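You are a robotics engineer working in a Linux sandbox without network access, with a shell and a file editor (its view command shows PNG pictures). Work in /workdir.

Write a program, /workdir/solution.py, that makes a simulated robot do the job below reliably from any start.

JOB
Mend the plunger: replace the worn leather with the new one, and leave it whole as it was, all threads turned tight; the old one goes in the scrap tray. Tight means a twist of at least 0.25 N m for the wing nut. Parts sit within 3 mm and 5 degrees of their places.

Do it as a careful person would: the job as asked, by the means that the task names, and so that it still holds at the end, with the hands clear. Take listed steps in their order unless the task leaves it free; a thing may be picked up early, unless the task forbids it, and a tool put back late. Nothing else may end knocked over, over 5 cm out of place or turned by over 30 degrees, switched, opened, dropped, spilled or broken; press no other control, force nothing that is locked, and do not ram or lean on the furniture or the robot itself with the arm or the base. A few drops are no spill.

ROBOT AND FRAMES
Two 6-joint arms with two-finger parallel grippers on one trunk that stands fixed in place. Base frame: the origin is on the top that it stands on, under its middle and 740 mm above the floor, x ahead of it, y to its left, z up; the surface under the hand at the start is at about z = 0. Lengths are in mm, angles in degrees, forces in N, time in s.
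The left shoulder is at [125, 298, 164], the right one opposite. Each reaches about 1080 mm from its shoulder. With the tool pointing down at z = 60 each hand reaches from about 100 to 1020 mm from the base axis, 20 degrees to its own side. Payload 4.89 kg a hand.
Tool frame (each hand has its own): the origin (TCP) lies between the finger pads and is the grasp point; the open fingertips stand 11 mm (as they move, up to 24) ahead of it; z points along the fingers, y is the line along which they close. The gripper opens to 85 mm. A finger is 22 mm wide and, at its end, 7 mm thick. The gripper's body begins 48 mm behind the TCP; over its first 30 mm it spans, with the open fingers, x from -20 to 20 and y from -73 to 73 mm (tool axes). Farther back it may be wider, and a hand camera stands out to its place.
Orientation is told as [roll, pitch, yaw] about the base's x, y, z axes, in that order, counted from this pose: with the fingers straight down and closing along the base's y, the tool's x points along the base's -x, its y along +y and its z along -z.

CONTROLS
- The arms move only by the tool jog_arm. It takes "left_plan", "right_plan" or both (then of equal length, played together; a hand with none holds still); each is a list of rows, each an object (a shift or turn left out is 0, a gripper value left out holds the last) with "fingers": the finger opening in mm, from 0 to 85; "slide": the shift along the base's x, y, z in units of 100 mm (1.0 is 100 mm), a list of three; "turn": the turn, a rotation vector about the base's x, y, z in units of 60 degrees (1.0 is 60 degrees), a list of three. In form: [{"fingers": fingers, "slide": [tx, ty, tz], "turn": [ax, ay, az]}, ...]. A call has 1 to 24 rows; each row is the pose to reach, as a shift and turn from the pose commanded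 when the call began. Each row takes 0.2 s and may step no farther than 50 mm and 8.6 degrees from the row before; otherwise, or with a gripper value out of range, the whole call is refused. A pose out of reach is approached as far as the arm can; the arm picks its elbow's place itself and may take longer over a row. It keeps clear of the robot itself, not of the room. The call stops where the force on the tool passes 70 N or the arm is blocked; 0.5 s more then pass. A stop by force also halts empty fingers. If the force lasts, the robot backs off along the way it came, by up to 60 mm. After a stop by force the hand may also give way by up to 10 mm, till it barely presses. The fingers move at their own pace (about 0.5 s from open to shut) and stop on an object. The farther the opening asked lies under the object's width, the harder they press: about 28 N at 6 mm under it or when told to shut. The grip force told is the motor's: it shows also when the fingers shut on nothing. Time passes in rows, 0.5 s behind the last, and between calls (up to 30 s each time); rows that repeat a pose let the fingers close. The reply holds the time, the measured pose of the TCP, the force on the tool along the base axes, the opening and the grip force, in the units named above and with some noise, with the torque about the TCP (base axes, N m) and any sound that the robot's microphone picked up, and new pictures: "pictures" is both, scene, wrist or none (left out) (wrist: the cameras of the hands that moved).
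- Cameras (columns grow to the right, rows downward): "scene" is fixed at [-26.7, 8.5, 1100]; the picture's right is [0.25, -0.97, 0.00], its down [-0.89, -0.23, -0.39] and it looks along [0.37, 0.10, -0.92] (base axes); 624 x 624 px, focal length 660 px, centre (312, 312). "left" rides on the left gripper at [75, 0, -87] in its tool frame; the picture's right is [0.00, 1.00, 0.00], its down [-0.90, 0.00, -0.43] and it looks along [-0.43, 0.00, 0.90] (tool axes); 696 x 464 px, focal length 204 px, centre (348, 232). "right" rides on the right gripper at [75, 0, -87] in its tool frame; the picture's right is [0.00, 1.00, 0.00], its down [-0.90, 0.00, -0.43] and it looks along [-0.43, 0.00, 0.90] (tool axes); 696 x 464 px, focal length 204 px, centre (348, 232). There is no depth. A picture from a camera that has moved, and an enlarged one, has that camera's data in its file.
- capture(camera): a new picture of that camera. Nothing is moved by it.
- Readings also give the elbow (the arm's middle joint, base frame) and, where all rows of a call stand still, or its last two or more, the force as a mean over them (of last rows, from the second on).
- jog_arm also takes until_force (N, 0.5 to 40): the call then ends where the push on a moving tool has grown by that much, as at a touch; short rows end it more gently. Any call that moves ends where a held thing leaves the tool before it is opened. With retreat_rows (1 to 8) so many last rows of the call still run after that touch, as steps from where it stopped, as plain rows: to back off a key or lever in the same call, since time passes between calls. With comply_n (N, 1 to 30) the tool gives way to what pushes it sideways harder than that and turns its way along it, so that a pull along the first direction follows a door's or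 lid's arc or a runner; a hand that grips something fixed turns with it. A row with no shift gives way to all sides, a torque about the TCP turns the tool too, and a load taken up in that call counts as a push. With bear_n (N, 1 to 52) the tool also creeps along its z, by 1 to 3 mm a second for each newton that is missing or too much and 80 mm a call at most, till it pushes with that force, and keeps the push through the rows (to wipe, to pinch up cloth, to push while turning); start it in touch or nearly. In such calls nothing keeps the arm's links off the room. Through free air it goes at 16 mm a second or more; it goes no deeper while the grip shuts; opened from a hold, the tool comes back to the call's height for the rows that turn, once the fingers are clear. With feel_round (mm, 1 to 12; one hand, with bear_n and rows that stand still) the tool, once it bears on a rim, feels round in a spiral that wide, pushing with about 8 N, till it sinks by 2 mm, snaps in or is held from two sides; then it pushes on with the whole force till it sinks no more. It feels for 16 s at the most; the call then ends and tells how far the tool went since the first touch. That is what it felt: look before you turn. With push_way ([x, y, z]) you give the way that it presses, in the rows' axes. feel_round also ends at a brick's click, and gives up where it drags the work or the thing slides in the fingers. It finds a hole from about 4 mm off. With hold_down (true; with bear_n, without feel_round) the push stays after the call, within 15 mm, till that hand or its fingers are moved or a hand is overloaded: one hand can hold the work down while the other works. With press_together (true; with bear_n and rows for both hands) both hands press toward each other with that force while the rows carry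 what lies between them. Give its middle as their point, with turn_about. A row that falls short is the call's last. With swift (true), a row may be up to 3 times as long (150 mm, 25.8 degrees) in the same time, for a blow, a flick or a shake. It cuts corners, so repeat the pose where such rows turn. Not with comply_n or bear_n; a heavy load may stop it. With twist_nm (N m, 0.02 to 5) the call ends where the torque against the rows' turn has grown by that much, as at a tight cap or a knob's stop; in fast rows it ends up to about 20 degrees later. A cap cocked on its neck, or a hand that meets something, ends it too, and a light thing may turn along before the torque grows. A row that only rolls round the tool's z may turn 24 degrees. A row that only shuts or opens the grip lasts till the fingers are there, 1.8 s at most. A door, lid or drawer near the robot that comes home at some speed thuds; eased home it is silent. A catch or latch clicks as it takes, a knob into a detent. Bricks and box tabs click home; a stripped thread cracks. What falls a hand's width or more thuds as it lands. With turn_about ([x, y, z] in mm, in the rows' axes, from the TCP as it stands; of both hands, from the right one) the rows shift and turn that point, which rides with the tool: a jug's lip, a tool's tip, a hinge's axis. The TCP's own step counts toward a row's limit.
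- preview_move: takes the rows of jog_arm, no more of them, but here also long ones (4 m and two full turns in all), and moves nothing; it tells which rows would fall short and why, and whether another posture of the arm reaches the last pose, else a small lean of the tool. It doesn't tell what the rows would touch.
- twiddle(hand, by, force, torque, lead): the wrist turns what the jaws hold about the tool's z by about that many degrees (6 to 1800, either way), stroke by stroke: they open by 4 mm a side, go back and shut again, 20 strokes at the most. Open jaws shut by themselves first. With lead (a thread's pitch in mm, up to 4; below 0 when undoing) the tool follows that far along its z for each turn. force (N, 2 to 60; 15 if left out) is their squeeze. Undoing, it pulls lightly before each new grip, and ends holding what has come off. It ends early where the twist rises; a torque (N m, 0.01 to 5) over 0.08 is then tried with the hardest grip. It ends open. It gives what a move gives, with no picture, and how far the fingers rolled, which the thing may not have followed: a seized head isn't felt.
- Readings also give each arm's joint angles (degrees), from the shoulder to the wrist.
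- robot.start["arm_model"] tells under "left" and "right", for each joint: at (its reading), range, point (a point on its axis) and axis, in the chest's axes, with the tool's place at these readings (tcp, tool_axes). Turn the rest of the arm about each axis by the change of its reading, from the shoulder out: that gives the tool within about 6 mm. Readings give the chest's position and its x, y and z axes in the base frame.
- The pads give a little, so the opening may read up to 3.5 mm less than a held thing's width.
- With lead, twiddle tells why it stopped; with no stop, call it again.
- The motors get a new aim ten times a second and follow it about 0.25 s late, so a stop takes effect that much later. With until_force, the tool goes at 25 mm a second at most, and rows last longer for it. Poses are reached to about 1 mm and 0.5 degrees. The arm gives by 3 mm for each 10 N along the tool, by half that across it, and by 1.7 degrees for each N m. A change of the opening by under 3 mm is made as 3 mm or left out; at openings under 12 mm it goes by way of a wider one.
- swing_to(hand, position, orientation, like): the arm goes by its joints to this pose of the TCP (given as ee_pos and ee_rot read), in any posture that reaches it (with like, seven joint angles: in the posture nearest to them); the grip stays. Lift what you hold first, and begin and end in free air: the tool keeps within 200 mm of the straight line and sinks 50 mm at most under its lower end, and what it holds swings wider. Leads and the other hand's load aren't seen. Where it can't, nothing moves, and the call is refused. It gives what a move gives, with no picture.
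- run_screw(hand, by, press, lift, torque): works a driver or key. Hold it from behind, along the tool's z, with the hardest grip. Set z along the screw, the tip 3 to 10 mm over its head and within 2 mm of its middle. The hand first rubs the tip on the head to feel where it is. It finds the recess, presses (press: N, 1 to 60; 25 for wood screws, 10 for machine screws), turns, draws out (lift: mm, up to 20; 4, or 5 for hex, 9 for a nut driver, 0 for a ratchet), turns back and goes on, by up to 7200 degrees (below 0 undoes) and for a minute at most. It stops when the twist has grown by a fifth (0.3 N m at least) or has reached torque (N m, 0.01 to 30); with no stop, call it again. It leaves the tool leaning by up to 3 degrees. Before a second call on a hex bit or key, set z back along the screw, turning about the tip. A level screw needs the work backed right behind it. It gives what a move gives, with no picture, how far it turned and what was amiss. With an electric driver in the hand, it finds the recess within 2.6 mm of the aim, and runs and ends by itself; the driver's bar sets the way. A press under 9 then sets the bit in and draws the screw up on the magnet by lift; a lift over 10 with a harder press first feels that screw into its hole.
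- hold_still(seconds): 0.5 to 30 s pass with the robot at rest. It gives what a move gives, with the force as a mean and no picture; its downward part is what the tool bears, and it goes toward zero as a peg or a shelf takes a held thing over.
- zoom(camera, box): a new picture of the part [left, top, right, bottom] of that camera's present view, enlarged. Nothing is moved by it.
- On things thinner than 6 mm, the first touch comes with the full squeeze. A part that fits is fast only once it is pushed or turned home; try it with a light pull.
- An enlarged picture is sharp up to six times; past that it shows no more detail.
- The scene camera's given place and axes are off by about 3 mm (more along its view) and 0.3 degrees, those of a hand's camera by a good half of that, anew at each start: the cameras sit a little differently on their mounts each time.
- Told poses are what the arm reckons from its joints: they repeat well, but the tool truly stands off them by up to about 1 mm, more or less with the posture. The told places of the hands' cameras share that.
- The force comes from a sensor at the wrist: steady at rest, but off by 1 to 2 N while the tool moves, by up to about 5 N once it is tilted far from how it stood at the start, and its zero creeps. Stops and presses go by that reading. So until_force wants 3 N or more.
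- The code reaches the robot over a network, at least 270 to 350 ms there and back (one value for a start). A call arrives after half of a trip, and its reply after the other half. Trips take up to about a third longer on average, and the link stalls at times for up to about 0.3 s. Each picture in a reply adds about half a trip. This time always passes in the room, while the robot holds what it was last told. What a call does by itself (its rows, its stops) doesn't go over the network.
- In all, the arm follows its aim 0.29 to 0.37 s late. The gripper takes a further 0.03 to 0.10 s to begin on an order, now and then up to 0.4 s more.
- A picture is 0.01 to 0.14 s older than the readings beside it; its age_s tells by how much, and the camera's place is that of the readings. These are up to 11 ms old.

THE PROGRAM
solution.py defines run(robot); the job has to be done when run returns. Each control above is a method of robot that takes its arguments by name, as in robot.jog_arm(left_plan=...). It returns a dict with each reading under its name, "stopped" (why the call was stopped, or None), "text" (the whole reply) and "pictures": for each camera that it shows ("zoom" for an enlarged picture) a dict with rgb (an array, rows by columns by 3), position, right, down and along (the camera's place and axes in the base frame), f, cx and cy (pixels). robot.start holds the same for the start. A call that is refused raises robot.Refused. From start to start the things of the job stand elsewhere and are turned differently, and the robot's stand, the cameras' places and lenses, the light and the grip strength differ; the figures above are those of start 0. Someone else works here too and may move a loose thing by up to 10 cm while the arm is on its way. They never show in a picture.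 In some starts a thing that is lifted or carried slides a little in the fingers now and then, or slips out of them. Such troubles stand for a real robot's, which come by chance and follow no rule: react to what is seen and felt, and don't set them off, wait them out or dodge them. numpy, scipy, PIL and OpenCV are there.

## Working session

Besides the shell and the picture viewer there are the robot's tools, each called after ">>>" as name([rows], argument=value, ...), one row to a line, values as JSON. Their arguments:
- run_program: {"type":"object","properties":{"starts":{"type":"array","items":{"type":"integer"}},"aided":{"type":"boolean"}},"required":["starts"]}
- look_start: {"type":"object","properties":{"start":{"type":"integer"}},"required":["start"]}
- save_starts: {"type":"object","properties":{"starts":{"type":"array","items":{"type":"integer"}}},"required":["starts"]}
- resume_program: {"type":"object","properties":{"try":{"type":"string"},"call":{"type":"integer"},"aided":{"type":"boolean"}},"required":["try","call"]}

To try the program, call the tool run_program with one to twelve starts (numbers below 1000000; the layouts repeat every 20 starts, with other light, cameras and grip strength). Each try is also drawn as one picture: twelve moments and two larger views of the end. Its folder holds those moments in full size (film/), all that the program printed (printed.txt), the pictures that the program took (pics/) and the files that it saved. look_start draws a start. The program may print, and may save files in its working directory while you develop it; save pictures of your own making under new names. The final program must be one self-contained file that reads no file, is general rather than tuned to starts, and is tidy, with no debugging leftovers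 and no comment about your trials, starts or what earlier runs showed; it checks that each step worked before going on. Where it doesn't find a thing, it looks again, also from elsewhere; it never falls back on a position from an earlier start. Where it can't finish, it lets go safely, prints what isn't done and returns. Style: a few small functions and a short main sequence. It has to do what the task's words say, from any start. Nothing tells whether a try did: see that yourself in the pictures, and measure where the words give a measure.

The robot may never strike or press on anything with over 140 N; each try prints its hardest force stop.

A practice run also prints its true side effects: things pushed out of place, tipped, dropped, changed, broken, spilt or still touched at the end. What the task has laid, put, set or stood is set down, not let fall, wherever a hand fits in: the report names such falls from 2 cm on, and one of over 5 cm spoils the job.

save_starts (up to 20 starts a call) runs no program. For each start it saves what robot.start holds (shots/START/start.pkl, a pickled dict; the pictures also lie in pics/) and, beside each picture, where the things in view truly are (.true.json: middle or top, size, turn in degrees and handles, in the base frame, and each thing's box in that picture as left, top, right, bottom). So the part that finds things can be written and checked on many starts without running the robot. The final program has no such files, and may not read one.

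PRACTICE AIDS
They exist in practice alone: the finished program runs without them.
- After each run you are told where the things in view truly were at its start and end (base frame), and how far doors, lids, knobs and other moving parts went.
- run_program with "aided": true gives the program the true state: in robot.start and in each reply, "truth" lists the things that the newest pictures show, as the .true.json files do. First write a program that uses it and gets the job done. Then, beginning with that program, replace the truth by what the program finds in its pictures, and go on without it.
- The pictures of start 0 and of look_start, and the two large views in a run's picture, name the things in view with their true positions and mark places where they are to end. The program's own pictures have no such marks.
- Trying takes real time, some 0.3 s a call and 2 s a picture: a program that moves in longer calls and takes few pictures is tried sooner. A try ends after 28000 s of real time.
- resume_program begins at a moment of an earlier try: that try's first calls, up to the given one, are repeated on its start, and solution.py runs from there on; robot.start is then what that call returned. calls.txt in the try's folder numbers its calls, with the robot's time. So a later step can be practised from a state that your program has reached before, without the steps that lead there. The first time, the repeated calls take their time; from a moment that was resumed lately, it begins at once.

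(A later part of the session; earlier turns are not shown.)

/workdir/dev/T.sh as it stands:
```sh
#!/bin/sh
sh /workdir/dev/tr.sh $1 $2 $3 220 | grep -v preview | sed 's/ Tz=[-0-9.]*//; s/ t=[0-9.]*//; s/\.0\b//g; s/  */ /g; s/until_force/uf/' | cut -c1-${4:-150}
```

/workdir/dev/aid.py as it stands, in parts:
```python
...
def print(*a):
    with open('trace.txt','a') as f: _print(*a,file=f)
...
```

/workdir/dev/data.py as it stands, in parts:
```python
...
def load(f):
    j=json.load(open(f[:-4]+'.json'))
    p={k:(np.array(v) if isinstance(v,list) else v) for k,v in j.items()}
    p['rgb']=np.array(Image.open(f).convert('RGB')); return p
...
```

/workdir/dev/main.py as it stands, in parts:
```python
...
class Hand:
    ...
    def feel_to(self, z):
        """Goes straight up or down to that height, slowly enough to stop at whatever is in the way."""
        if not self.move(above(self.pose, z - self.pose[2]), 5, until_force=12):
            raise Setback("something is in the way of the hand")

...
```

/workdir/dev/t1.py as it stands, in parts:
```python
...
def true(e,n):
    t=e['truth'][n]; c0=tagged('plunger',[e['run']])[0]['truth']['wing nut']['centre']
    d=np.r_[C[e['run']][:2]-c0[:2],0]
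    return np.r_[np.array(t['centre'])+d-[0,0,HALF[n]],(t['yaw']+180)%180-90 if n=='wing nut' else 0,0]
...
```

View /workdir/runs/060_start2800/film.png

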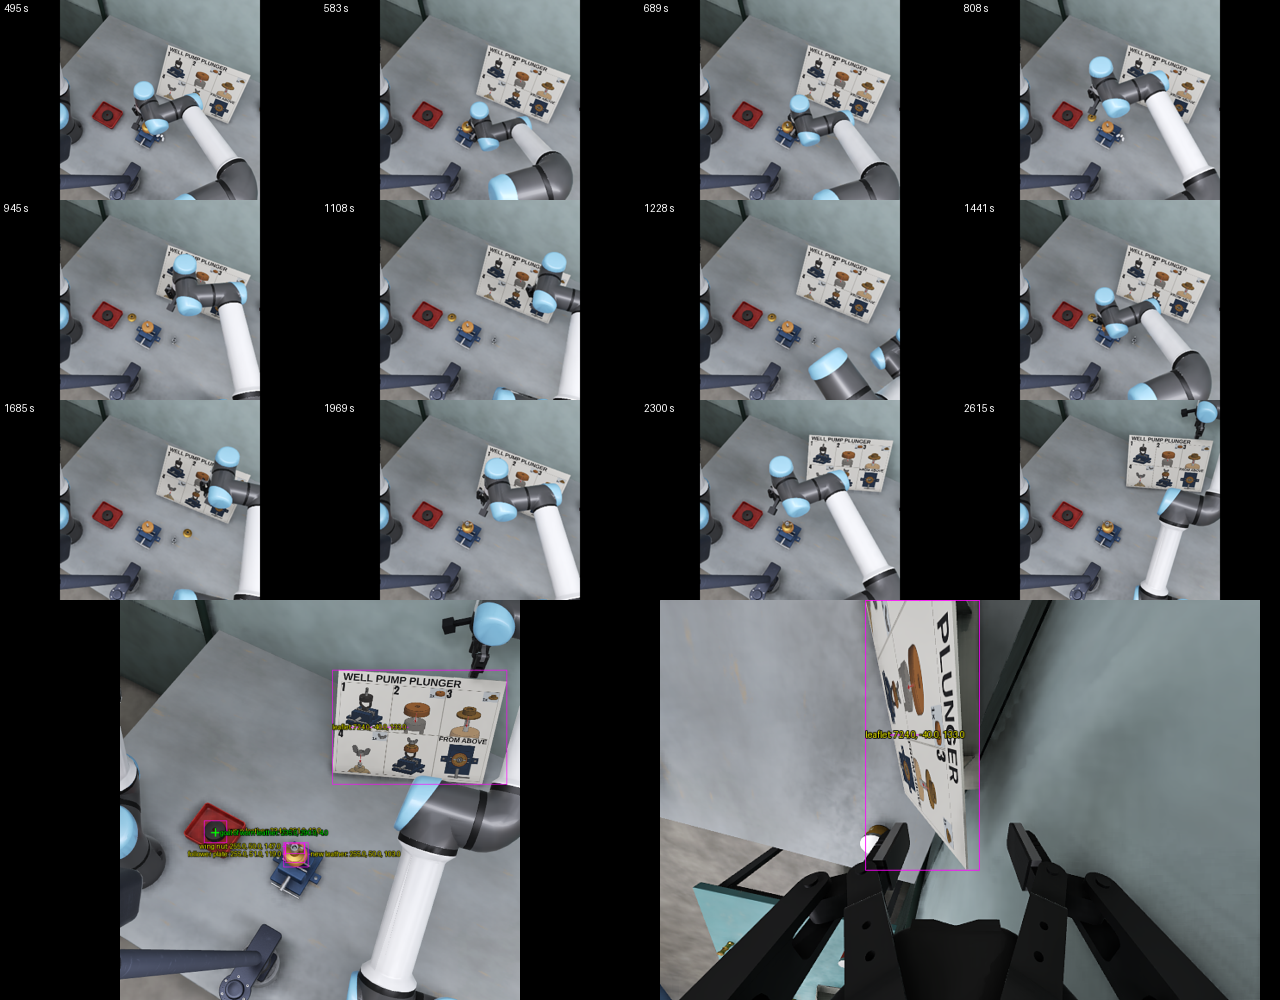

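```bash
cd /workdir; sed -n 223,300p runs/060_start2800/trace.txt | grep -v preview | sed 's/ Tz=[-0-9.]*//; s/ t=[0-9.]*//; s/\.0\b//g; s/  */ /g; s/until_force/uf/' | cut -c1-150
```

```text
STEP run_down axis [255. 50.] mount [-76.9 -0.4 87.3] grey [144. 148. 156.]
207 pic61 SEE wing nut [255. 50. 123.6 -23.7 0. ] s=0.11 c=0.17 true [288, -83, 12] 11 tilt 0
208 pic62 SEE wing nut [255. 50. 131.1 -78.2 0. ] s=0.11 c=0.42 true [288, -83, 12] 11 tilt 0
209 n=8 p=[254.8,49.3,339.5] r=[-0.2,-0.1,0.1] F=[0.4,0.3,-0.2] gap=40.4 g=0.1 stops so far: 1, the hardest at 70 N
210 n=7 p=[360.3,-133.9,339.7] r=[-0.1,-0.1,0.1] F=[0.4,0.8,-0.3] gap=40.4 g=0.1 stops so far: 1, the hardest at 70 N
212 pic64 SEE wing nut [285.4 -83.4 0. -78.6 0. ] s=0.73 c=1.00 true [288, -83, 12] 11 tilt 0
212 pic64 SEE wing nut (fallen) [ 284.8 -82.2 0. -158.8 -19.8] s=0.24 c=1.00 true [288, -83, 12] 11 tilt 0
212 pic64 SEE wing nut (fallen) [288.9 -85.8 0. 25.1 21. ] s=0.25 c=0.67 true [288, -83, 12] 11 tilt 0
212 pic64 SEE wing nut (fallen) [ 286.7 -86. 0. -180.1 0.6] s=0.40 c=0.92 true [288, -83, 12] 11 tilt 0
213 n=3 p=[360.2,-83.4,339.9] r=[-0.2,-0.1,0.1] F=[0.7,0,0.3] gap=40.4 g=0.1 stops so far: 1, the hardest at 70 N
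214 pic65 SEE wing nut [285.7 -83.3 0. -78.4 0. ] s=0.80 c=1.00 true [288, -83, 12] 11 tilt 0
214 pic65 SEE wing nut (fallen) [ 289.6 -81.9 0. -178.9 -25.7] s=0.25 c=0.67 true [288, -83, 12] 11 tilt 0
214 pic65 SEE wing nut (fallen) [ 271. -92.8 0. -142.5 -7.7] s=0.24 c=1.00 true [288, -83, 12] 11 tilt 0
214 pic65 SEE wing nut (fallen) [282.7 -83.9 0. 11.2 7.4] s=0.61 c=0.83 true [288, -83, 12] 11 tilt 0
215 n=2 {'f': 60} p=[360.2,-83.6,339.9] r=[-0.2,-0.1,0.1] F=[0.4,-0.1,0.2] gap=60.4 g=0.1 stops so far: 1, the hardest at 70 N
218 n=14 p=[285.3,-83.3,339.3] r=[-0.3,0.2,101.5] F=[1,0.5,-0.6] gap=60.4 g=0 stops so far: 1, the hardest at 70 N
219 n=9 p=[285.9,-83,189.1] r=[-0.2,0.2,101.4] F=[0.6,0.4,0.5] gap=60.4 g=0 stops so far: 1, the hardest at 70 N
220 n=13 {'uf': 12} p=[286,-83,125.4] r=[-0.2,0.2,101.4] F=[0.9,-0.2,0.7] gap=60.4 g=0.1 stops so far: 1, the hardest at 70 N
221 n=12 {'uf': 12} p=[285.8,-83.3,70.8] r=[-0.2,0.2,101.4] F=[0.7,0.9,0.1] gap=60.4 g=0.1 stops so far: 1, the hardest at 70 N
222 pic67 SEE wing nut [289.8 -84.1 1.2 -78.7 0. ] s=0.79 c=1.00 true [288, -83, 12] 11 tilt 0
222 pic67 SEE wing nut (fallen) [272.8 -79. 0. -9.5 2.7] s=0.22 c=1.00 true [288, -83, 12] 11 tilt 0
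222 pic67 SEE wing nut (fallen) [293.5 -80.9 0. 0.3 -19.2] s=0.30 c=0.75 true [288, -83, 12] 11 tilt 0
222 pic67 SEE wing nut (fallen) [296.5 -90.3 0. 182.1 15.1] s=0.26 c=0.75 true [288, -83, 12] 11 tilt 0
223 n=2 {'f': 60} p=[285.9,-83.2,70.9] r=[-0.2,0.1,101.4] F=[0.7,1.3,0] gap=60.4 g=0.1 stops so far: 1, the hardest at 70 N
224 n=2 p=[289.2,-83.9,63.2] r=[-0.2,0.1,101.4] F=[0.9,0.6,1.1] gap=60.4 g=0 stops so far: 1, the hardest at 70 N
225 n=9 {'uf': 10} p=[289.6,-84,30.8] r=[-0.3,0.1,101.4] F=[0.8,0.6,0.4] gap=60.4 g=0.1 stops so far: 1, the hardest at 70 N
226 n=2 {'f': 38} p=[289.6,-84.1,30.8] r=[-0.2,0.1,101.4] F=[0.8,0.5,0.7] gap=46.8 g=21.3 stops so far: 1, the hardest at 70 N
227 n=14 {'uf': 12} p=[289.2,-84.2,94.6] r=[-0.3,0.1,101.4] F=[0.6,0.4,-0.6] gap=46.8 g=21.1 stops so far: 1, the hardest at 70 N
228 n=5 p=[289.2,-84.4,188.9] r=[-0.2,0.2,101.4] F=[0.8,0.5,-0.4] gap=46.8 g=21.1 stops so far: 1, the hardest at 70 N
229 n=5 p=[254.6,50.3,188.5] r=[0,-0.1,101.4] F=[0.8,0.1,-0.1] gap=46.8 g=21.3 stops so far: 1, the hardest at 70 N
230 n=5 p=[254.7,50,188.7] r=[0,-0.1,179.8] F=[0.2,-0.1,-0.5] gap=46.8 g=21.4 stops so far: 1, the hardest at 70 N
231 pic68 SEE wing nut HELD [254.2 51.5 156.1 180. 0.2] s=0.71 c=1.00 true [253, 50, 168] 90 tilt 1
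232 n=3 p=[255.8,48.3,178.7] r=[0,-0.1,179.7] F=[0.5,0.4,0.3] gap=46.8 g=21.6 stops so far: 1, the hardest at 70 N
233 pic69 SEE wing nut HELD [255.3 49.8 146.1 180. 0.6] s=0.72 c=1.00 true [254, 48, 158] 90 tilt 1
234 n=2 p=[255.7,48.3,178.8] r=[0,-0.1,179.7] F=[0.8,0.6,0] gap=46.8 g=21.3 stops so far: 1, the hardest at 70 N
235 n=18 {'uf': 4} p=[256,48.2,173] r=[0,-0.1,179.7] F=[1,0,0.8] gap=46.8 g=21.8 stops so far: 1, the hardest at 70 N stopped in row 6 (right hand): t
236 n=22 {'bear_n': 5,'push_way': [0,0,-1]} p=[253.8,49.9,168.3] r=[-0.3,0.2,12] F=[-0.7,-4.6,6.4] gap=46.8 g=21.7 stops so far: 1, the hardest at 70 
237 n=9 {'uf': 9} p=[253.8,49.8,168.3] r=[-0.2,0.1,11.8] F=[0.6,-0.1,-0.2] gap=46.8 g=21.8 stops so far: 1, the hardest at 70 N stopped in row 7 (righ
238 n=2 p=[253.8,49.9,168.3] r=[-0.1,0.3,11.8] F=[-0.8,-4.2,1.2] gap=46.8 g=21.8 stops so far: 1, the hardest at 70 N
239 n=2 {'f': 60} p=[253.8,49.8,168.3] r=[-0.1,0.3,11.9] F=[0.6,0.6,0.3] gap=60.4 g=0.1 stops so far: 1, the hardest at 70 N
240 n=3 p=[255.3,51,187.9] r=[0.1,-0.3,-0.2] F=[0.6,0.9,-0.2] gap=60.4 g=0 stops so far: 1, the hardest at 70 N
241 n=2 p=[254.6,50.3,187.7] r=[-0.1,0.2,0.4] F=[0.8,0.6,-0.4] gap=60.4 g=0.1 stops so far: 1, the hardest at 70 N
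242 pic70 SEE wing nut [255. 50. 131.3 8.6 0. ] s=0.17 c=0.83 true [255, 50, 147] -78 tilt 0
SETBACK the wing nut does not sit on the plunger
243 n=2 {'f': 74.4} p=[254.7,50.4,187.7] r=[-0.1,0.2,0.4] F=[0.4,0.4,-0.5] gap=74.4 g=0 stops so far: 1, the hardest at 70 N
244 n=2 {'uf': 12} p=[254.7,50.4,187.7] r=[-0.1,0.2,0.4] F=[0.8,0.3,-0.4] gap=74.4 g=0 stops so far: 1, the hardest at 70 N
245 pic71 SEE wing nut [255. 50. 131.7 9.5 0. ] s=0.19 c=1.00 true [255, 50, 147] -78 tilt 0
246 pic72 SEE wing nut [255. 50. 131.8 9.7 0. ] s=0.19 c=1.00 true [255, 50, 147] -78 tilt 0
247 n=8 p=[254.7,50,340.2] r=[-0.1,0.2,0.4] F=[0.3,0.3,-0.4] gap=74.4 g=0.1 stops so far: 1, the hardest at 70 N
248 n=7 p=[364.6,-134.5,339.9] r=[0.2,0.3,0.4] F=[0.1,0.6,-0.1] gap=74.4 g=0.1 stops so far: 1, the hardest at 70 N
250 pic74 SEE wing nut [240.5 140.9 0. 11.8 0. ] s=0.28 c=0.92 true [255, 50, 147] -78 tilt 0
250 pic74 SEE wing nut (fallen) [238. 125.4 0. 105.6 -22.5] s=0.31 c=1.00 true [255, 50, 147] -78 tilt 0
250 pic74 SEE wing nut (fallen) [235.6 127.1 0. -94.6 20.4] s=0.31 c=1.00 true [255, 50, 147] -78 tilt 0
250 pic74 SEE wing nut (fallen) [233.4 140.3 0. -82.2 19.8] s=0.41 c=0.83 true [255, 50, 147] -78 tilt 0
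251 pic75 SEE wing nut [205.2 58.3 0. 95.7 0. ] s=0.22 c=0.42 true [255, 50, 147] -78 tilt 0
251 pic75 SEE wing nut (fallen) [ 193.7 43.8 0. -121.5 19.2] s=0.30 c=0.17 true [255, 50, 147] -78 tilt 0
251 pic75 SEE wing nut (fallen) [193.9 51.4 0. 167.4 24.2] s=0.34 c=0.58 true [255, 50, 147] -78 tilt 0
251 pic75 SEE wing nut (fallen) [190.7 46.3 0. 95.2 18.3] s=0.30 c=0.50 true [255, 50, 147] -78 tilt 0
252 pic76 SEE wing nut [294.7 99.7 0. 46.1 0. ] s=0.16 c=0.58 true [255, 50, 147] -78 tilt 0
252 pic76 SEE wing nut (fallen) [294. 111.6 0. -74.8 -10.6] s=0.29 c=1.00 true [255, 50, 147] -78 tilt 0
252 pic76 SEE wing nut (fallen) [287.6 95.5 0. -89.3 -8. ] s=0.31 c=0.50 true [255, 50, 147] -78 tilt 0
252 pic76 SEE wing nut (fallen) [302.2 103.6 0. -60. 12.7] s=0.24 c=1.00 true [255, 50, 147] -78 tilt 0
253 pic77 SEE wing nut [239.5 111.9 0. 23.5 0. ] s=0.21 c=0.42 true [255, 50, 147] -78 tilt 0
253 pic77 SEE wing nut (fallen) [238.1 125.2 0. 104.4 -21. ] s=0.32 c=1.00 true [255, 50, 147] -78 tilt 0
253 pic77 SEE wing nut (fallen) [227.4 113.1 0. -37.3 0.3] s=0.38 c=0.25 true [255, 50, 147] -78 tilt 0
253 pic77 SEE wing nut (fallen) [244.7 133.1 0. -1.5 -11.8] s=0.36 c=0.75 true [255, 50, 147] -78 tilt 0
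254 pic78 SEE wing nut [287.2 109. 0. -1.3 0. ] s=0.19 c=0.75 true [255, 50, 147] -78 tilt 0
254 pic78 SEE wing nut (fallen) [294. 112. 0. -73.6 -9.2] s=0.30 c=1.00 true [255, 50, 147] -78 tilt 0
254 pic78 SEE wing nut (fallen) [278. 112.3 0. -56.8 -8. ] s=0.25 c=0.50 true [255, 50, 147] -78 tilt 0
254 pic78 SEE wing nut (fallen) [303.1 106.1 0. 116.5 -17.7] s=0.23 c=1.00 true [255, 50, 147] -78 tilt 0
255 pic79 SEE wing nut [241.7 -0.5 0. -91.1 0. ] s=0.18 c=0.25 true [255, 50, 147] -78 tilt 0
255 pic79 SEE wing nut (fallen) [241.6 -5.9 0. 169.4 -10.3] s=0.29 c=0.50 true [255, 50, 147] -78 tilt 0
255 pic79 SEE wing nut (fallen) [ 232.4 -7.6 0. -157.9 -22.2] s=0.28 c=1.00 true [255, 50, 147] -78 tilt 0
255 pic79 SEE wing nut (fallen) [243.2 -3.2 0. -18.6 24.2] s=0.38 c=0.50 true [255, 50, 147] -78 tilt 0
256 pic80 SEE wing nut [235.9 139.5 0. 11.4 0. ] s=0.27 c=0.75 true [255, 50, 147] -78 tilt 0
256 pic80 SEE wing nut (fallen) [240.9 120.7 0. -69.5 -21.3] s=0.34 c=1.00 true [255, 50, 147] -78 tilt 0
256 pic80 SEE wing nut (fallen) [252.5 120. 0. 62.7 -3.8] s=0.35 c=0.42 true [255, 50, 147] -78 tilt 0
```

```bash
cd /workdir; sed -n 455,582p runs/060_start2800/trace.txt | grep -v preview | sed 's/ Tz=[-0-9.]*//; s/ t=[0-9.]*//; s/\.0\b//g; s/  */ /g; s/until_force/uf/' | awk '!/SEE/ || /s=0\.[4-9]/' | cut -c1-140
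```

```text
304 n=5 p=[430.7,-199.6,340.3] r=[0.1,0.3,0.4] F=[0,0.8,0.2] gap=74.4 g=0.1 stops so far: 1, the hardest at 70 N
306 pic126 SEE wing nut [ 639.8 -161.8 0. 6.8 0. ] s=0.44 c=0.17 true [255, 50, 147] -78 tilt 0
307 n=2 p=[429.7,-162.2,340.2] r=[0.1,0.2,0.4] F=[0.7,0,-0.3] gap=74.4 g=0.1 stops so far: 1, the hardest at 70 N
308 pic127 SEE wing nut (fallen) [ 637.2 -157.1 0. -72.1 16.9] s=0.40 c=0.42 true [255, 50, 147] -78 tilt 0
SETBACK the wing nut is not where it should be
309 pic128 SEE wing nut (fallen) [ 652.5 -253. 0. 107. -1.8] s=0.40 c=1.00 true [255, 50, 147] -78 tilt 0
310 pic129 SEE wing nut (fallen) [ 571. -210.9 0. 120.3 -11.5] s=0.45 c=0.42 true [255, 50, 147] -78 tilt 0
310 pic129 SEE wing nut (fallen) [ 575. -211.1 0. 104.7 -8. ] s=0.48 c=0.33 true [255, 50, 147] -78 tilt 0
311 pic130 SEE wing nut (fallen) [ 651.7 -250.5 0. 112.1 -10.9] s=0.40 c=0.75 true [255, 50, 147] -78 tilt 0
313 pic132 SEE wing nut (fallen) [ 570.2 -211.1 0. 126.8 -10.9] s=0.44 c=0.42 true [255, 50, 147] -78 tilt 0
313 pic132 SEE wing nut (fallen) [ 575. -211.1 0. 104.7 -8. ] s=0.48 c=0.33 true [255, 50, 147] -78 tilt 0
314 pic133 SEE wing nut (fallen) [ 647. -228.7 0. 88.4 11.8] s=0.43 c=0.58 true [255, 50, 147] -78 tilt 0
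316 pic135 SEE wing nut [ 639. -175.1 0. 7.2 0. ] s=0.44 c=0.08 true [255, 50, 147] -78 tilt 0
317 n=2 p=[430,-175.2,340.3] r=[0.2,0.2,0.4] F=[0.2,1,-0.1] gap=74.4 g=0.1 stops so far: 1, the hardest at 70 N
318 pic136 SEE wing nut [ 639.1 -170.7 0. 6.8 0. ] s=0.47 c=0.08 true [255, 50, 147] -78 tilt 0
319 n=2 {'f': 60} p=[429.9,-175,340.2] r=[0.1,0.2,0.4] F=[0.4,0.8,-0.2] gap=60.4 g=0.1 stops so far: 1, the hardest at 70 N
322 n=7 p=[639.5,-170.3,339.9] r=[0.2,0.4,6.7] F=[0.7,0.6,-0.1] gap=60.4 g=0.1 stops so far: 1, the hardest at 70 N
323 n=9 p=[639.1,-170.5,189.5] r=[0.3,0.3,6.7] F=[0,0.1,1.2] gap=60.4 g=0.6 stops so far: 1, the hardest at 70 N
324 n=13 {'uf': 12} p=[638.7,-170.6,125.1] r=[0.4,0.1,7] F=[-0.3,-0.5,2.1] gap=60.4 g=0.3 stops so far: 1, the hardest at 70 N
325 n=12 {'uf': 12} p=[638.5,-170.7,71.5] r=[0.4,0.1,7] F=[-1.1,-0.5,3.5] gap=61.2 g=0.7 stops so far: 1, the hardest at 70 N
SETBACK the wing nut is not where it should be
327 n=2 {'f': 75.2} p=[639.2,-170.6,71.3] r=[0.4,0.1,7] F=[0.3,0.3,0] gap=75.2 g=0.1 stops so far: 1, the hardest at 70 N
328 n=13 {'uf': 12} p=[639,-170.3,134.7] r=[0.4,0.1,6.9] F=[0.6,0.3,-1.1] gap=75.2 g=0 stops so far: 1, the hardest at 70 N
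329 n=12 {'uf': 12} p=[639.1,-170.6,188.1] r=[0.4,0.1,6.9] F=[0.5,0.3,-0.7] gap=75.2 g=0.2 stops so far: 1, the hardest at 70 N
330 n=13 p=[255.4,50.1,188.1] r=[0.4,0,0.3] F=[0.8,0.2,-0.4] gap=75.2 g=0 stops so far: 1, the hardest at 70 N
333 n=8 p=[255,49.9,340.3] r=[0.4,0.1,0.3] F=[1,-0.1,-0.6] gap=75.2 g=0.1 stops so far: 1, the hardest at 70 N
334 n=9 p=[430,-199.5,340.7] r=[0.5,0.1,0.3] F=[0.9,0.4,-0.2] gap=75.2 g=0.1 stops so far: 1, the hardest at 70 N
338 pic144 SEE wing nut (fallen) [ 727.6 -196.6 0. 158.2 15.4] s=0.47 c=0.33 true [255, 50, 147] -78 tilt 0
338 pic144 SEE wing nut (fallen) [ 735.5 -200.5 0. 87.2 23.7] s=0.52 c=0.25 true [255, 50, 147] -78 tilt 0
339 pic145 SEE wing nut (fallen) [ 728.1 -196.3 0. 160.3 6.5] s=0.48 c=0.33 true [255, 50, 147] -78 tilt 0
339 pic145 SEE wing nut (fallen) [ 735.5 -200.5 0. 87.2 23.7] s=0.50 c=0.17 true [255, 50, 147] -78 tilt 0
342 n=2 {'f': 56} p=[430.1,-199.7,340.6] r=[0.4,0,0.3] F=[1.1,0.5,0.1] gap=56 g=0.1 stops so far: 1, the hardest at 70 N
345 n=9 p=[735.4,-200.5,340.4] r=[0.3,0.2,-17.5] F=[0.7,0.1,-0.3] gap=56 g=0 stops so far: 1, the hardest at 70 N
346 n=10 p=[736,-200.5,179.7] r=[0.4,0.2,-17.5] F=[0.3,-0.1,0.8] gap=56 g=0 stops so far: 1, the hardest at 70 N
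347 n=13 {'uf': 12} p=[734.5,-201,136.1] r=[0.5,0.2,-17.5] F=[-0.7,-1.8,1.1] gap=57.2 g=0.1 stops so far: 1, the hardest at 70 N stopped in 
SETBACK something is in the way of the hand
348 n=2 {'f': 71.2} p=[735.3,-199.8,136.1] r=[0.3,0.3,-17.3] F=[-2,-0.8,1.1] gap=72.4 g=0 stops so far: 1, the hardest at 70 N
349 n=12 {'uf': 12} p=[735.8,-200.5,187.8] r=[0.3,0.2,-17.4] F=[0.6,0.2,-0.4] gap=71.2 g=0.1 stops so far: 1, the hardest at 70 N
350 n=15 p=[255,50.4,188] r=[0,0.2,0.3] F=[0.7,-0.1,0] gap=71.2 g=0.1 stops so far: 1, the hardest at 70 N
353 n=8 p=[255,50,340.2] r=[0.1,0.2,0.3] F=[0.5,0.6,-0.1] gap=71.2 g=0.1 stops so far: 1, the hardest at 70 N
354 n=9 p=[430.1,-199.9,339.8] r=[0.1,0.3,0.3] F=[0.3,0.3,-0.7] gap=71.2 g=0.1 stops so far: 1, the hardest at 70 N
356 pic151 SEE wing nut (fallen) [ 901. -187.5 0. 102.6 14.8] s=0.42 c=0.42 true [255, 50, 147] -78 tilt 0
356 pic151 SEE wing nut (fallen) [ 916.7 -177.8 0. -28.7 25.7] s=0.74 c=0.42 true [255, 50, 147] -78 tilt 0
357 n=2 p=[429.7,-177.4,339.7] r=[0,0.2,0.3] F=[1,0.4,0.3] gap=71.2 g=0.1 stops so far: 1, the hardest at 70 N
358 pic152 SEE wing nut (fallen) [ 911.9 -176.6 0. -32.2 24.2] s=0.62 c=0.42 true [255, 50, 147] -78 tilt 0
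359 n=2 p=[430.2,-199.9,340.6] r=[0.1,0.2,0.3] F=[0.7,0.6,-0.5] gap=71.2 g=0.2 stops so far: 1, the hardest at 70 N
362 n=2 {'f': 56} p=[430.2,-199.8,340.5] r=[0.1,0.2,0.3] F=[0.8,0.4,-0.5] gap=56.4 g=0 stops so far: 1, the hardest at 70 N
365 n=14 p=[836.9,-180.7,339.2] r=[0.2,0,49.2] F=[0.4,0.3,-0.1] gap=56.4 g=0.1 right hand out of reach, approached as far as the arm can: ro
SETBACK the right arm did not get where it was sent
366 n=2 {'f': 70.4} p=[837.4,-180.3,339.2] r=[0.1,-0.1,49.2] F=[0.1,0,-0.3] gap=70.4 g=0 stops so far: 1, the hardest at 70 N
367 n=2 {'uf': 12} p=[837.4,-180.3,339.2] r=[0.1,-0.1,49.2] F=[0.2,0,-0.2] gap=70.4 g=0 stops so far: 1, the hardest at 70 N
```

```bash
cd /workdir; grep -n "SETBACK\|STEP" runs/059_start2800/trace.txt | cut -c1-100 | head; sed -n 1,75p runs/059_start2800/trace.txt | grep -v preview | sed 's/ Tz=[-0-9.]*//; s/ t=[0-9.]*//; s/\.0\b//g; s/  */ /g; s/until_force/uf/' | awk '!/SEE/ || /s=0\.[3-9]/' | cut -c1-140
```

```text
1:STEP run_down axis [255.  50.] mount [-76.6   0.5  87.5] grey [144. 148. 156.]
34:SETBACK something is in the way of the hand
47:SETBACK the wing nut is not where it should be
96:SETBACK the wing nut is not where it should be
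142:SETBACK the wing nut is not where it should be
196:SETBACK the wing nut is not where it should be
242:SETBACK the wing nut is not where it should be
294:SETBACK the wing nut is not where it should be
351:SETBACK the wing nut is not where it should be
383:SETBACK the wing nut is not where it should be
STEP run_down axis [255. 50.] mount [-76.6 0.5 87.5] grey [144. 148. 156.]
1 n=2 p=[255.7,50.1,188.3] r=[0.1,0.1,0.2] F=[0.4,0.4,-0.3] gap=40.4 g=0.1
4 n=8 p=[255.3,49.8,340.3] r=[-0.2,-0.3,0.2] F=[0.2,0.6,-0.4] gap=40.4 g=0.1
5 n=5 p=[332.8,-60.2,340.6] r=[-0.2,-0.2,0.2] F=[0.1,0.5,0.1] gap=40.4 g=0
6 n=2 p=[331.3,-59.5,340.5] r=[0.2,0,0.2] F=[0.2,0.6,0.3] gap=40.4 g=0
8 pic4 SEE wing nut (fallen) [265.6 -10.1 0. 86.3 -18.9] s=0.70 c=0.58 true [271, -14, 9] 86 tilt 94
8 pic4 SEE wing nut (fallen) [264.9 -12.1 0. 86. -7.4] s=0.51 c=0.58 true [271, -14, 9] 86 tilt 94
8 pic4 SEE wing nut (fallen) [ 280.1 0.6 0. -167.9 22.8] s=0.37 c=0.75 true [271, -14, 9] 86 tilt 94
9 n=3 p=[340.4,-9.7,339.5] r=[0.1,0,0.2] F=[0.4,-0.3,0.4] gap=40.4 g=0
10 pic5 SEE wing nut (fallen) [265.9 -10.5 0. 84.9 -18.3] s=0.71 c=0.67 true [271, -14, 9] 86 tilt 94
10 pic5 SEE wing nut (fallen) [269.2 -13.7 0. 78.9 7.1] s=0.40 c=0.75 true [271, -14, 9] 86 tilt 94
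11 n=7 p=[429.3,-199.9,339.8] r=[0.3,0,0.2] F=[0.2,0.6,0.2] gap=40.4 g=0.1
14 n=2 {'f': 56} p=[429.3,-199.7,339.7] r=[0.2,0,0.2] F=[0.3,0.5,0.1] gap=56.4 g=0.1
17 n=14 p=[264.4,-18.1,339.6] r=[0.2,35,-95.1] F=[1.7,1.1,0.1] gap=56.4 g=0
18 n=9 p=[264.9,-18.4,179.7] r=[0.2,35,-95] F=[1.2,1.5,0.7] gap=56.4 g=0.1
19 n=13 {'uf': 12} p=[265.1,-18.7,115.9] r=[0.2,34.9,-95] F=[1.6,1.2,0.4] gap=56.4 g=0
20 n=12 {'uf': 12} p=[265.2,-18.4,62.1] r=[0.2,34.9,-95] F=[1.2,1.5,1.3] gap=56.4 g=0
21 pic8 SEE wing nut (fallen) [266.9 -10.4 0. 85.5 -17.1] s=0.64 c=0.58 true [271, -14, 9] 86 tilt 94
21 pic8 SEE wing nut (fallen) [269.1 -16.2 0. 73.3 21.9] s=0.36 c=0.58 true [271, -14, 9] 86 tilt 94
22 n=2 {'f': 56} p=[265.2,-18.3,62.2] r=[0.2,34.9,-95] F=[1.2,1.5,1] gap=56.4 g=0.1
23 n=2 p=[265.5,-18.3,54] r=[0.2,34.9,-94.5] F=[1.6,1,1.3] gap=56.4 g=0
24 n=9 {'uf': 10} p=[266,-18.2,22.7] r=[0.1,35,-94.5] F=[2.4,1,4.5] gap=56.4 g=0.2
25 n=2 {'f': 8} p=[260.8,-18.6,25.2] r=[-0.4,34.9,-94.1] F=[-15.1,-2.9,12.3] gap=36.9 g=26.7
26 n=14 {'uf': 12} p=[260.7,-18.4,25.4] r=[-0.1,34.7,-93.5] F=[0.3,1.6,1.3] gap=36.4 g=26.6 stopped in row 3 (right hand): the force on the 
SETBACK something is in the way of the hand
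27 n=14 p=[260.3,-18.8,332.2] r=[-0.3,34.7,-94.1] F=[1.2,1.2,0.2] gap=8 g=0.1
28 n=2 p=[266.4,-18,331.8] r=[0.1,35,-94.3] F=[1,0.9,0.9] gap=8 g=0.1
29 n=13 p=[358.2,-85,332] r=[0.1,35.1,-0.1] F=[-0.1,-0.4,0.1] gap=8 g=0
32 n=4 p=[248.2,-104.6,331.4] r=[0,35,-0.2] F=[0.5,-1,0.2] gap=8 g=0.1
33 n=15 p=[248.6,-104.7,57.3] r=[0,35.1,-0.1] F=[0.1,-0.5,0.1] gap=8 g=0
34 n=2 p=[247.7,-105.3,58.7] r=[0,35.1,0.4] F=[0.6,-0.9,-0.2] gap=8 g=0.1
35 n=13 {'uf': 3} p=[247.8,-105,32.1] r=[0,35.1,0.4] F=[-0.3,-0.7,0.4] gap=8 g=0
36 n=13 {'uf': 3} p=[248,-105.3,26.1] r=[0,35.1,0.3] F=[0.9,-0.8,1.2] gap=7.6 g=0.1 stopped in row 5 (right hand): the force on the tool cha
37 n=2 {'f': 56} p=[248,-105.2,26.1] r=[0,35.1,0.4] F=[0.5,-0.7,0.5] gap=56 g=0
38 n=6 p=[239.7,-104.9,90.4] r=[-0.1,-0.2,0.2] F=[0,0.8,-0.2] gap=56 g=0.2
SETBACK the wing nut is not where it should be
40 n=2 {'f': 70} p=[239.8,-105,90.4] r=[-0.1,-0.1,0.3] F=[-0.2,0.7,-0.2] gap=70 g=0.1
41 n=21 {'uf': 12} p=[239.8,-105.3,188.3] r=[-0.1,-0.1,0.3] F=[0.2,0.5,-0.2] gap=70 g=0.3
42 n=5 p=[254.8,50.4,187.3] r=[-0.2,-0.1,0.3] F=[0.2,-0.2,-0.3] gap=70 g=0
45 n=8 p=[254.5,49.8,339.8] r=[-0.1,-0.1,0.3] F=[0,-0.2,0.1] gap=70 g=0
46 n=5 p=[341.7,-60.7,340.1] r=[-0.1,0,0.3] F=[0.2,1.2,0.5] gap=70 g=0
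48 pic14 SEE wing nut (fallen) [263.5 -16.9 0. 82.8 12.7] s=0.33 c=0.92 true [260, -13, 15] 106 tilt 126
48 pic14 SEE wing nut (fallen) [254.3 -12.4 0. 103.5 -8.9] s=0.46 c=0.75 true [260, -13, 15] 106 tilt 126
48 pic14 SEE wing nut (fallen) [265. -31.2 0. -37. -10.9] s=0.33 c=1.00 true [260, -13, 15] 106 tilt 126
49 pic15 SEE wing nut [248.1 99.8 0. 5.5 0. ] s=0.37 c=0.42 true [260, -13, 15] 106 tilt 126
49 pic15 SEE wing nut (fallen) [248.3 100.8 0. 132.2 2.1] s=0.42 c=0.42 true [260, -13, 15] 106 tilt 126
49 pic15 SEE wing nut (fallen) [259.9 99.7 0. 87.8 -13.6] s=0.37 c=0.17 true [260, -13, 15] 106 tilt 126
50 pic16 SEE wing nut (fallen) [ 284.2 -10.5 0. -133.1 -8.9] s=0.32 c=1.00 true [260, -13, 15] 106 tilt 126
51 pic17 SEE wing nut [248.1 99.8 0. 5.5 0. ] s=0.37 c=0.42 true [260, -13, 15] 106 tilt 126
51 pic17 SEE wing nut (fallen) [250.3 100.4 0. 120. 3.5] s=0.41 c=0.42 true [260, -13, 15] 106 tilt 126
51 pic17 SEE wing nut (fallen) [257.4 99.5 0. 84.3 6.8] s=0.38 c=0.33 true [260, -13, 15] 106 tilt 126
52 pic18 SEE wing nut (fallen) [203.7 27.9 0. -94. -7.7] s=0.37 c=1.00 true [260, -13, 15] 106 tilt 126
52 pic18 SEE wing nut (fallen) [204. 30.3 0. -91.7 -5.9] s=0.33 c=1.00 true [260, -13, 15] 106 tilt 126
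```

```bash
cd /workdir; python3 - <<E
import json,glob,numpy as np
rows={}
for s in range(20):
    f=glob.glob(f'shots/{s}/**/*scene*.true.json',recursive=True)
    if not f: continue
    d=json.load(open(f[0]))
    d=d if isinstance(d,list) else d.get('things',d)
    if s==0: print([ (a['name'],{k:v for k,v in a.items() if k!='name'}) for a in d])
    print(s, *[(a['name'][:7],a.get('centre'),a.get('yaw')) for a in d if a['name'] in('leaflet','new leather','scrap tray','follower plate')])
E
```

```text
[('new leather', {'centre': [378.0, -57.0, 9.0], 'size': [58.0, 58.0, 18.0], 'yaw': -79.0, 'tilt': 0, 'foot_top_z': [0.0, 18.0], 'box': [392, 339, 426, 372]}), ('follower plate', {'centre': [255.0, 50.0, 119.0], 'size': [47.0, 47.0, 15.0], 'yaw': -90.0, 'tilt': 0, 'foot_top_z': [111.0, 126.0], 'box': [319, 375, 350, 405]}), ('wing nut', {'centre': [255.0, 50.0, 138.0], 'size': [47.0, 21.0, 24.0], 'yaw': -90.0, 'tilt': 0, 'foot_top_z': [126.0, 150.0], 'box': [320, 378, 351, 394]}), ('worn leather', {'centre': [255.0, 50.0, 103.0], 'size': [58.0, 58.0, 18.0], 'yaw': -90.0, 'tilt': 0, 'foot_top_z': [94.0, 112.0], 'box': [316, 373, 353, 411]}), ('scrap', {'top': [235.0, 290.0, 4.0], 'size': [124.0, 104.0], 'yaw': -90.0}), ('leaflet', {'centre': [591.0, -67.0, 133.0], 'size': [420.0, 193.0, 265.0], 'yaw': -85.0, 'tilt': 0, 'foot_top_z': [0.0, 265.0], 'box': [317, 124, 606, 316]})]
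0 ('new lea', [378.0, -57.0, 9.0], -79.0) ('followe', [255.0, 50.0, 119.0], -90.0) ('leaflet', [591.0, -67.0, 133.0], -85.0)
1 ('new lea', [165.0, -63.0, 9.0], 172.0) ('followe', [305.0, -50.0, 119.0], -90.0) ('leaflet', [545.0, -35.0, 133.0], -102.0) ('scrap t', [285.0, 190.0, 14.0], -90.0)
2 ('new lea', [321.0, -54.0, 9.0], 50.0) ('followe', [205.0, 0.0, 119.0], -90.0) ('leaflet', [540.0, -28.0, 133.0], -77.0) ('scrap t', [185.0, 240.0, 14.0], -90.0)
3 ('new lea', [193.0, -94.0, 9.0], 21.0) ('followe', [305.0, -100.0, 119.0], -90.0) ('leaflet', [620.0, -103.0, 133.0], -107.0) ('scrap t', [285.0, 140.0, 14.0], -90.0)
4 ('new lea', [154.0, -163.0, 9.0], 83.0) ('followe', [305.0, -150.0, 119.0], -90.0) ('leaflet', [557.0, -146.0, 133.0], -107.0)
5 ('new lea', [135.0, -258.0, 9.0], -35.0) ('followe', [205.0, -100.0, 119.0], -90.0) ('leaflet', [504.0, -230.0, 133.0], -100.0)
6 ('new lea', [97.0, -191.0, 9.0], -126.0) ('followe', [205.0, -100.0, 119.0], -90.0) ('leaflet', [447.0, 11.0, 133.0], -98.0)
7 ('new lea', [63.0, -152.0, 9.0], -51.0) ('followe', [305.0, -100.0, 119.0], -90.0) ('leaflet', [595.0, -107.0, 133.0], -74.0) ('scrap t', [285.0, 140.0, 14.0], -90.0)
8 ('new lea', [160.0, -139.0, 9.0], 8.0) ('followe', [255.0, 50.0, 119.0], -90.0) ('leaflet', [529.0, 56.0, 133.0], -102.0)
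9 ('new lea', [291.0, -221.0, 9.0], -139.0) ('followe', [255.0, -100.0, 119.0], -90.0) ('leaflet', [587.0, -57.0, 133.0], -81.0)
10 ('new lea', [179.0, -77.0, 9.0], 18.0) ('followe', [255.0, 50.0, 119.0], -90.0) ('leaflet', [541.0, 53.0, 133.0], -99.0) ('scrap t', [235.0, 290.0, 14.0], -90.0)
11 ('new lea', [226.0, -227.0, 9.0], -35.0) ('followe', [305.0, -100.0, 119.0], -90.0) ('leaflet', [526.0, -76.0, 133.0], -87.0)
12 ('new lea', [313.0, -206.0, 9.0], -174.0) ('followe', [305.0, 0.0, 119.0], -90.0) ('leaflet', [537.0, -111.0, 133.0], -78.0)
13 ('new lea', [144.0, -223.0, 9.0], 84.0) ('followe', [155.0, 0.0, 119.0], -90.0) ('leaflet', [418.0, 123.0, 133.0], -71.0)
14 ('new lea', [222.0, -186.0, 9.0], -121.0) ('followe', [305.0, -100.0, 119.0], -90.0) ('leaflet', [563.0, -186.0, 133.0], -73.0) ('scrap t', [285.0, 140.0, 14.0], -90.0)
15 ('new lea', [282.0, -234.0, 9.0], -107.0) ('followe', [255.0, -100.0, 119.0], -90.0) ('leaflet', [539.0, -44.0, 133.0], -83.0)
16 ('new lea', [148.0, -38.0, 9.0], -30.0) ('followe', [255.0, 0.0, 119.0], -90.0) ('leaflet', [558.0, 6.0, 133.0], -76.0) ('scrap t', [235.0, 240.0, 14.0], -90.0)
17 ('new lea', [103.0, -200.0, 9.0], 142.0) ('followe', [205.0, 0.0, 119.0], -90.0) ('leaflet', [416.0, 72.0, 133.0], -75.0)
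18 ('new lea', [251.0, -188.0, 9.0], 124.0) ('followe', [255.0, -50.0, 119.0], -90.0) ('leaflet', [444.0, 81.0, 133.0], -88.0)
19 ('new lea', [315.0, -100.0, 9.0], -170.0) ('followe', [205.0, -100.0, 119.0], -90.0) ('leaflet', [505.0, -86.0, 133.0], -80.0)
```

```bash
cd /workdir; cat runs/059_start2800/printed.txt | cut -c1-200 | tail -4; sed -n 76,400p runs/059_start2800/trace.txt | grep -v preview | sed 's/ Tz=[-0-9.]*//; s/ t=[0-9.]*//; s/\.0\b//g; s/  */ /g; s/until_force/uf/; s/ F=.*gap/ gap/' | awk '!/SEE/ || /s=0\.(4[5-9]|[5-9])/' | cut -c1-120 | head -70
```

```text
Setback: the wing nut is not where it should be.
Setback: the wing nut is not where it should be.
Setback: the wing nut is not where it should be.
['screw on the wing nut', 'turn the wing nut tight', 'check the work'] [[-95.0, 35.0], [-91.0, 35.0], [-91.0, 35.0], [-91.0, 35.0], [-91.0, 35.0], [-91.0, 35.0], [-91.0, 35.0], [-92.0, 35.0], [-91.0, 
53 pic19 SEE wing nut (fallen) [254.4 -10.9 0. 105.3 -16.6] s=0.54 c=0.75 true [260, -13, 15] 106 tilt 126
54 n=3 p=[329.1,-10.9,340.3] r=[-0.1,-0.1,0.3] gap=70 g=0
55 pic20 SEE wing nut (fallen) [254. -11.6 0. 104.1 -16.3] s=0.54 c=0.75 true [260, -13, 15] 106 tilt 126
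56 n=7 p=[429.5,-200.5,339.7] r=[-0.1,0,0.3] gap=70 g=0
59 n=2 {'f': 56} p=[429.5,-200.2,339.7] r=[-0.1,-0.1,0.3] gap=56 g=0.1
62 n=14 p=[253.5,-19.9,339.3] r=[0.2,34.9,-90.7] gap=56 g=0
63 n=9 p=[253.7,-19.7,179.8] r=[0.2,34.9,-90.6] gap=56 g=0
64 n=13 {'uf': 12} p=[253.8,-19.3,116.3] r=[0.2,34.8,-90.6] gap=56 g=0
65 n=12 {'uf': 12} p=[253.9,-19.5,61.8] r=[0.2,34.8,-90.6] gap=56 g=0
66 pic23 SEE wing nut (fallen) [254.7 -11.9 0. 100.2 -14.5] s=0.46 c=0.75 true [260, -13, 15] 106 tilt 126
SETBACK the wing nut is not where it should be
67 n=2 {'f': 70} p=[253.9,-19.5,61.8] r=[0.2,34.9,-90.6] gap=70 g=0
68 n=13 {'uf': 12} p=[253.4,-19.6,124.8] r=[0.2,34.8,-90.6] gap=70 g=0
69 n=13 {'uf': 12} p=[253.4,-19.6,182.5] r=[0.2,34.8,-90.6] gap=70 g=0.1
70 n=14 p=[255.4,50,187.9] r=[-0.4,-0.2,0.1] gap=70 g=0.1
73 n=8 p=[255,49.7,340.4] r=[-0.3,-0.2,0] gap=70 g=0.1
74 n=5 p=[329,-61.7,340.1] r=[-0.1,-0.1,0] gap=70 g=0.2
80 pic31 SEE wing nut (fallen) [254.1 -11.6 0. 103.5 -12.4] s=0.52 c=0.67 true [260, -13, 15] 106 tilt 126
81 n=3 p=[328.8,-11.4,340.2] r=[-0.2,-0.1,0] gap=70 g=0.1
82 pic32 SEE wing nut (fallen) [254. -11.5 0. 103.8 -16. ] s=0.52 c=0.75 true [260, -13, 15] 106 tilt 126
83 n=7 p=[429.7,-200.5,340.1] r=[-0.1,-0.1,0] gap=70 g=0
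86 n=2 {'f': 56} p=[429.7,-200.3,340.1] r=[-0.2,-0.1,0] gap=56 g=0
89 n=14 p=[253.4,-19.5,339.4] r=[-0.3,35,-91.4] gap=56 g=0
90 n=9 p=[253.7,-19.8,180.4] r=[-0.3,35,-91.3] gap=56 g=0
91 n=13 {'uf': 12} p=[253.6,-19.5,115.9] r=[-0.3,35,-91.3] gap=56 g=0.1
92 n=12 {'uf': 12} p=[253.7,-19.4,62.5] r=[-0.3,35,-91.3] gap=56 g=0.1
SETBACK the wing nut is not where it should be
94 n=2 {'f': 70} p=[253.7,-19.4,62.5] r=[-0.3,35,-91.3] gap=70 g=0.1
95 n=13 {'uf': 12} p=[253.7,-19.6,124.7] r=[-0.3,35,-91.3] gap=70 g=0.1
96 n=13 {'uf': 12} p=[253.6,-19.8,182.5] r=[-0.3,35,-91.3] gap=70 g=0
97 n=14 p=[255,50.1,188.4] r=[-0.1,0,0.2] gap=70 g=0.1
100 n=8 p=[254.7,49.9,339.7] r=[0,0,0.1] gap=70 g=0
101 n=5 p=[329.2,-61.9,340.5] r=[0,0.1,0.1] gap=70 g=0.1
109 pic45 SEE wing nut (fallen) [254.9 -10.9 0. 105.3 -15.7] s=0.55 c=0.75 true [260, -13, 15] 106 tilt 126
110 n=3 p=[330.3,-10.6,340.1] r=[-0.1,0,0.1] gap=70 g=0.1
111 pic46 SEE wing nut (fallen) [254.1 -11.5 0. 103.8 -16. ] s=0.52 c=0.67 true [260, -13, 15] 106 tilt 126
112 n=7 p=[429.7,-200.2,339.9] r=[0,0.1,0.1] gap=70 g=0.1
115 n=2 {'f': 56} p=[429.7,-199.9,339.8] r=[0,0,0.1] gap=56 g=0
118 n=14 p=[253.8,-19.2,339.4] r=[0.1,35,-91.2] gap=56 g=0
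119 n=9 p=[253.6,-20.1,180.3] r=[0.1,35,-91.1] gap=56 g=0.2
120 n=13 {'uf': 12} p=[253.9,-19.8,116.3] r=[0.1,35,-91.1] gap=56 g=0
121 n=12 {'uf': 12} p=[253.8,-19.9,61.9] r=[0.1,35,-91.1] gap=56 g=0.1
SETBACK the wing nut is not where it should be
123 n=2 {'f': 70} p=[253.8,-19.9,61.9] r=[0.1,35,-91.1] gap=70 g=0.1
124 n=13 {'uf': 12} p=[253.8,-19.9,125.1] r=[0.1,35,-91.1] gap=70 g=0.1
125 n=13 {'uf': 12} p=[253.6,-20,182.7] r=[0.1,35,-91.1] gap=70 g=0.1
126 n=14 p=[254.8,49.8,188.3] r=[-0.3,-0.1,0] gap=70 g=0.1
129 n=8 p=[254.7,49.5,340.3] r=[-0.3,-0.1,-0.1] gap=70 g=0.1
130 n=5 p=[328.9,-61.9,340] r=[-0.3,-0.1,-0.1] gap=70 g=0
136 pic57 SEE wing nut (fallen) [254.4 -11.6 0. 103.8 -12.4] s=0.54 c=0.67 true [260, -13, 15] 106 tilt 126
137 n=3 p=[329,-11.6,340.2] r=[-0.3,-0.1,-0.1] gap=70 g=0
138 pic58 SEE wing nut (fallen) [253.8 -11.6 0. 103.8 -16. ] s=0.57 c=0.75 true [260, -13, 15] 106 tilt 126
139 n=7 p=[430.3,-200.3,340.6] r=[-0.3,-0.1,-0.1] gap=70 g=0.1
142 n=2 {'f': 56} p=[430.3,-200.1,340.5] r=[-0.3,-0.1,-0.1] gap=56 g=0.1
145 n=14 p=[253.5,-19.7,339.1] r=[0.2,35,-91] gap=56 g=0
146 n=9 p=[254,-19.4,179.8] r=[0.1,35,-91] gap=56 g=0.1
147 n=13 {'uf': 12} p=[253.6,-19.4,116.4] r=[0.2,35,-91] gap=56 g=0.1
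148 n=12 {'uf': 12} p=[253.6,-19.7,61.8] r=[0.1,35,-91] gap=56 g=0.1
SETBACK the wing nut is not where it should be
150 n=2 {'f': 70} p=[253.6,-19.6,61.8] r=[0.1,35,-91] gap=70 g=0.1
151 n=13 {'uf': 12} p=[253.2,-19.9,125.1] r=[0.1,35,-91] gap=70 g=0
152 n=13 {'uf': 12} p=[253.3,-19.7,182.3] r=[0.1,35,-91] gap=70 g=0.1
153 n=14 p=[254.7,49.6,188.6] r=[-0.2,0,0.1] gap=70 g=0.1
156 n=8 p=[254.5,49.2,340.2] r=[-0.1,0,0.1] gap=70 g=0
157 n=2 p=[254.9,50.6,339.7] r=[-0.2,0,0.1] gap=70 g=0.2
158 n=5 p=[329.3,-60.9,339.7] r=[-0.1,0,0.1] gap=70 g=0
165 pic70 SEE wing nut (fallen) [254.1 -11.4 0. 103.8 -13.9] s=0.52 c=0.67 true [260, -13, 15] 106 tilt 126
166 n=3 p=[329.5,-10.6,340] r=[-0.2,0,0.1] gap=70 g=0
167 pic71 SEE wing nut (fallen) [254. -11.5 0. 103.8 -16. ] s=0.53 c=0.75 true [260, -13, 15] 106 tilt 126
168 n=7 p=[430.7,-199.5,340] r=[-0.1,0,0.1] gap=70 g=0.2
```

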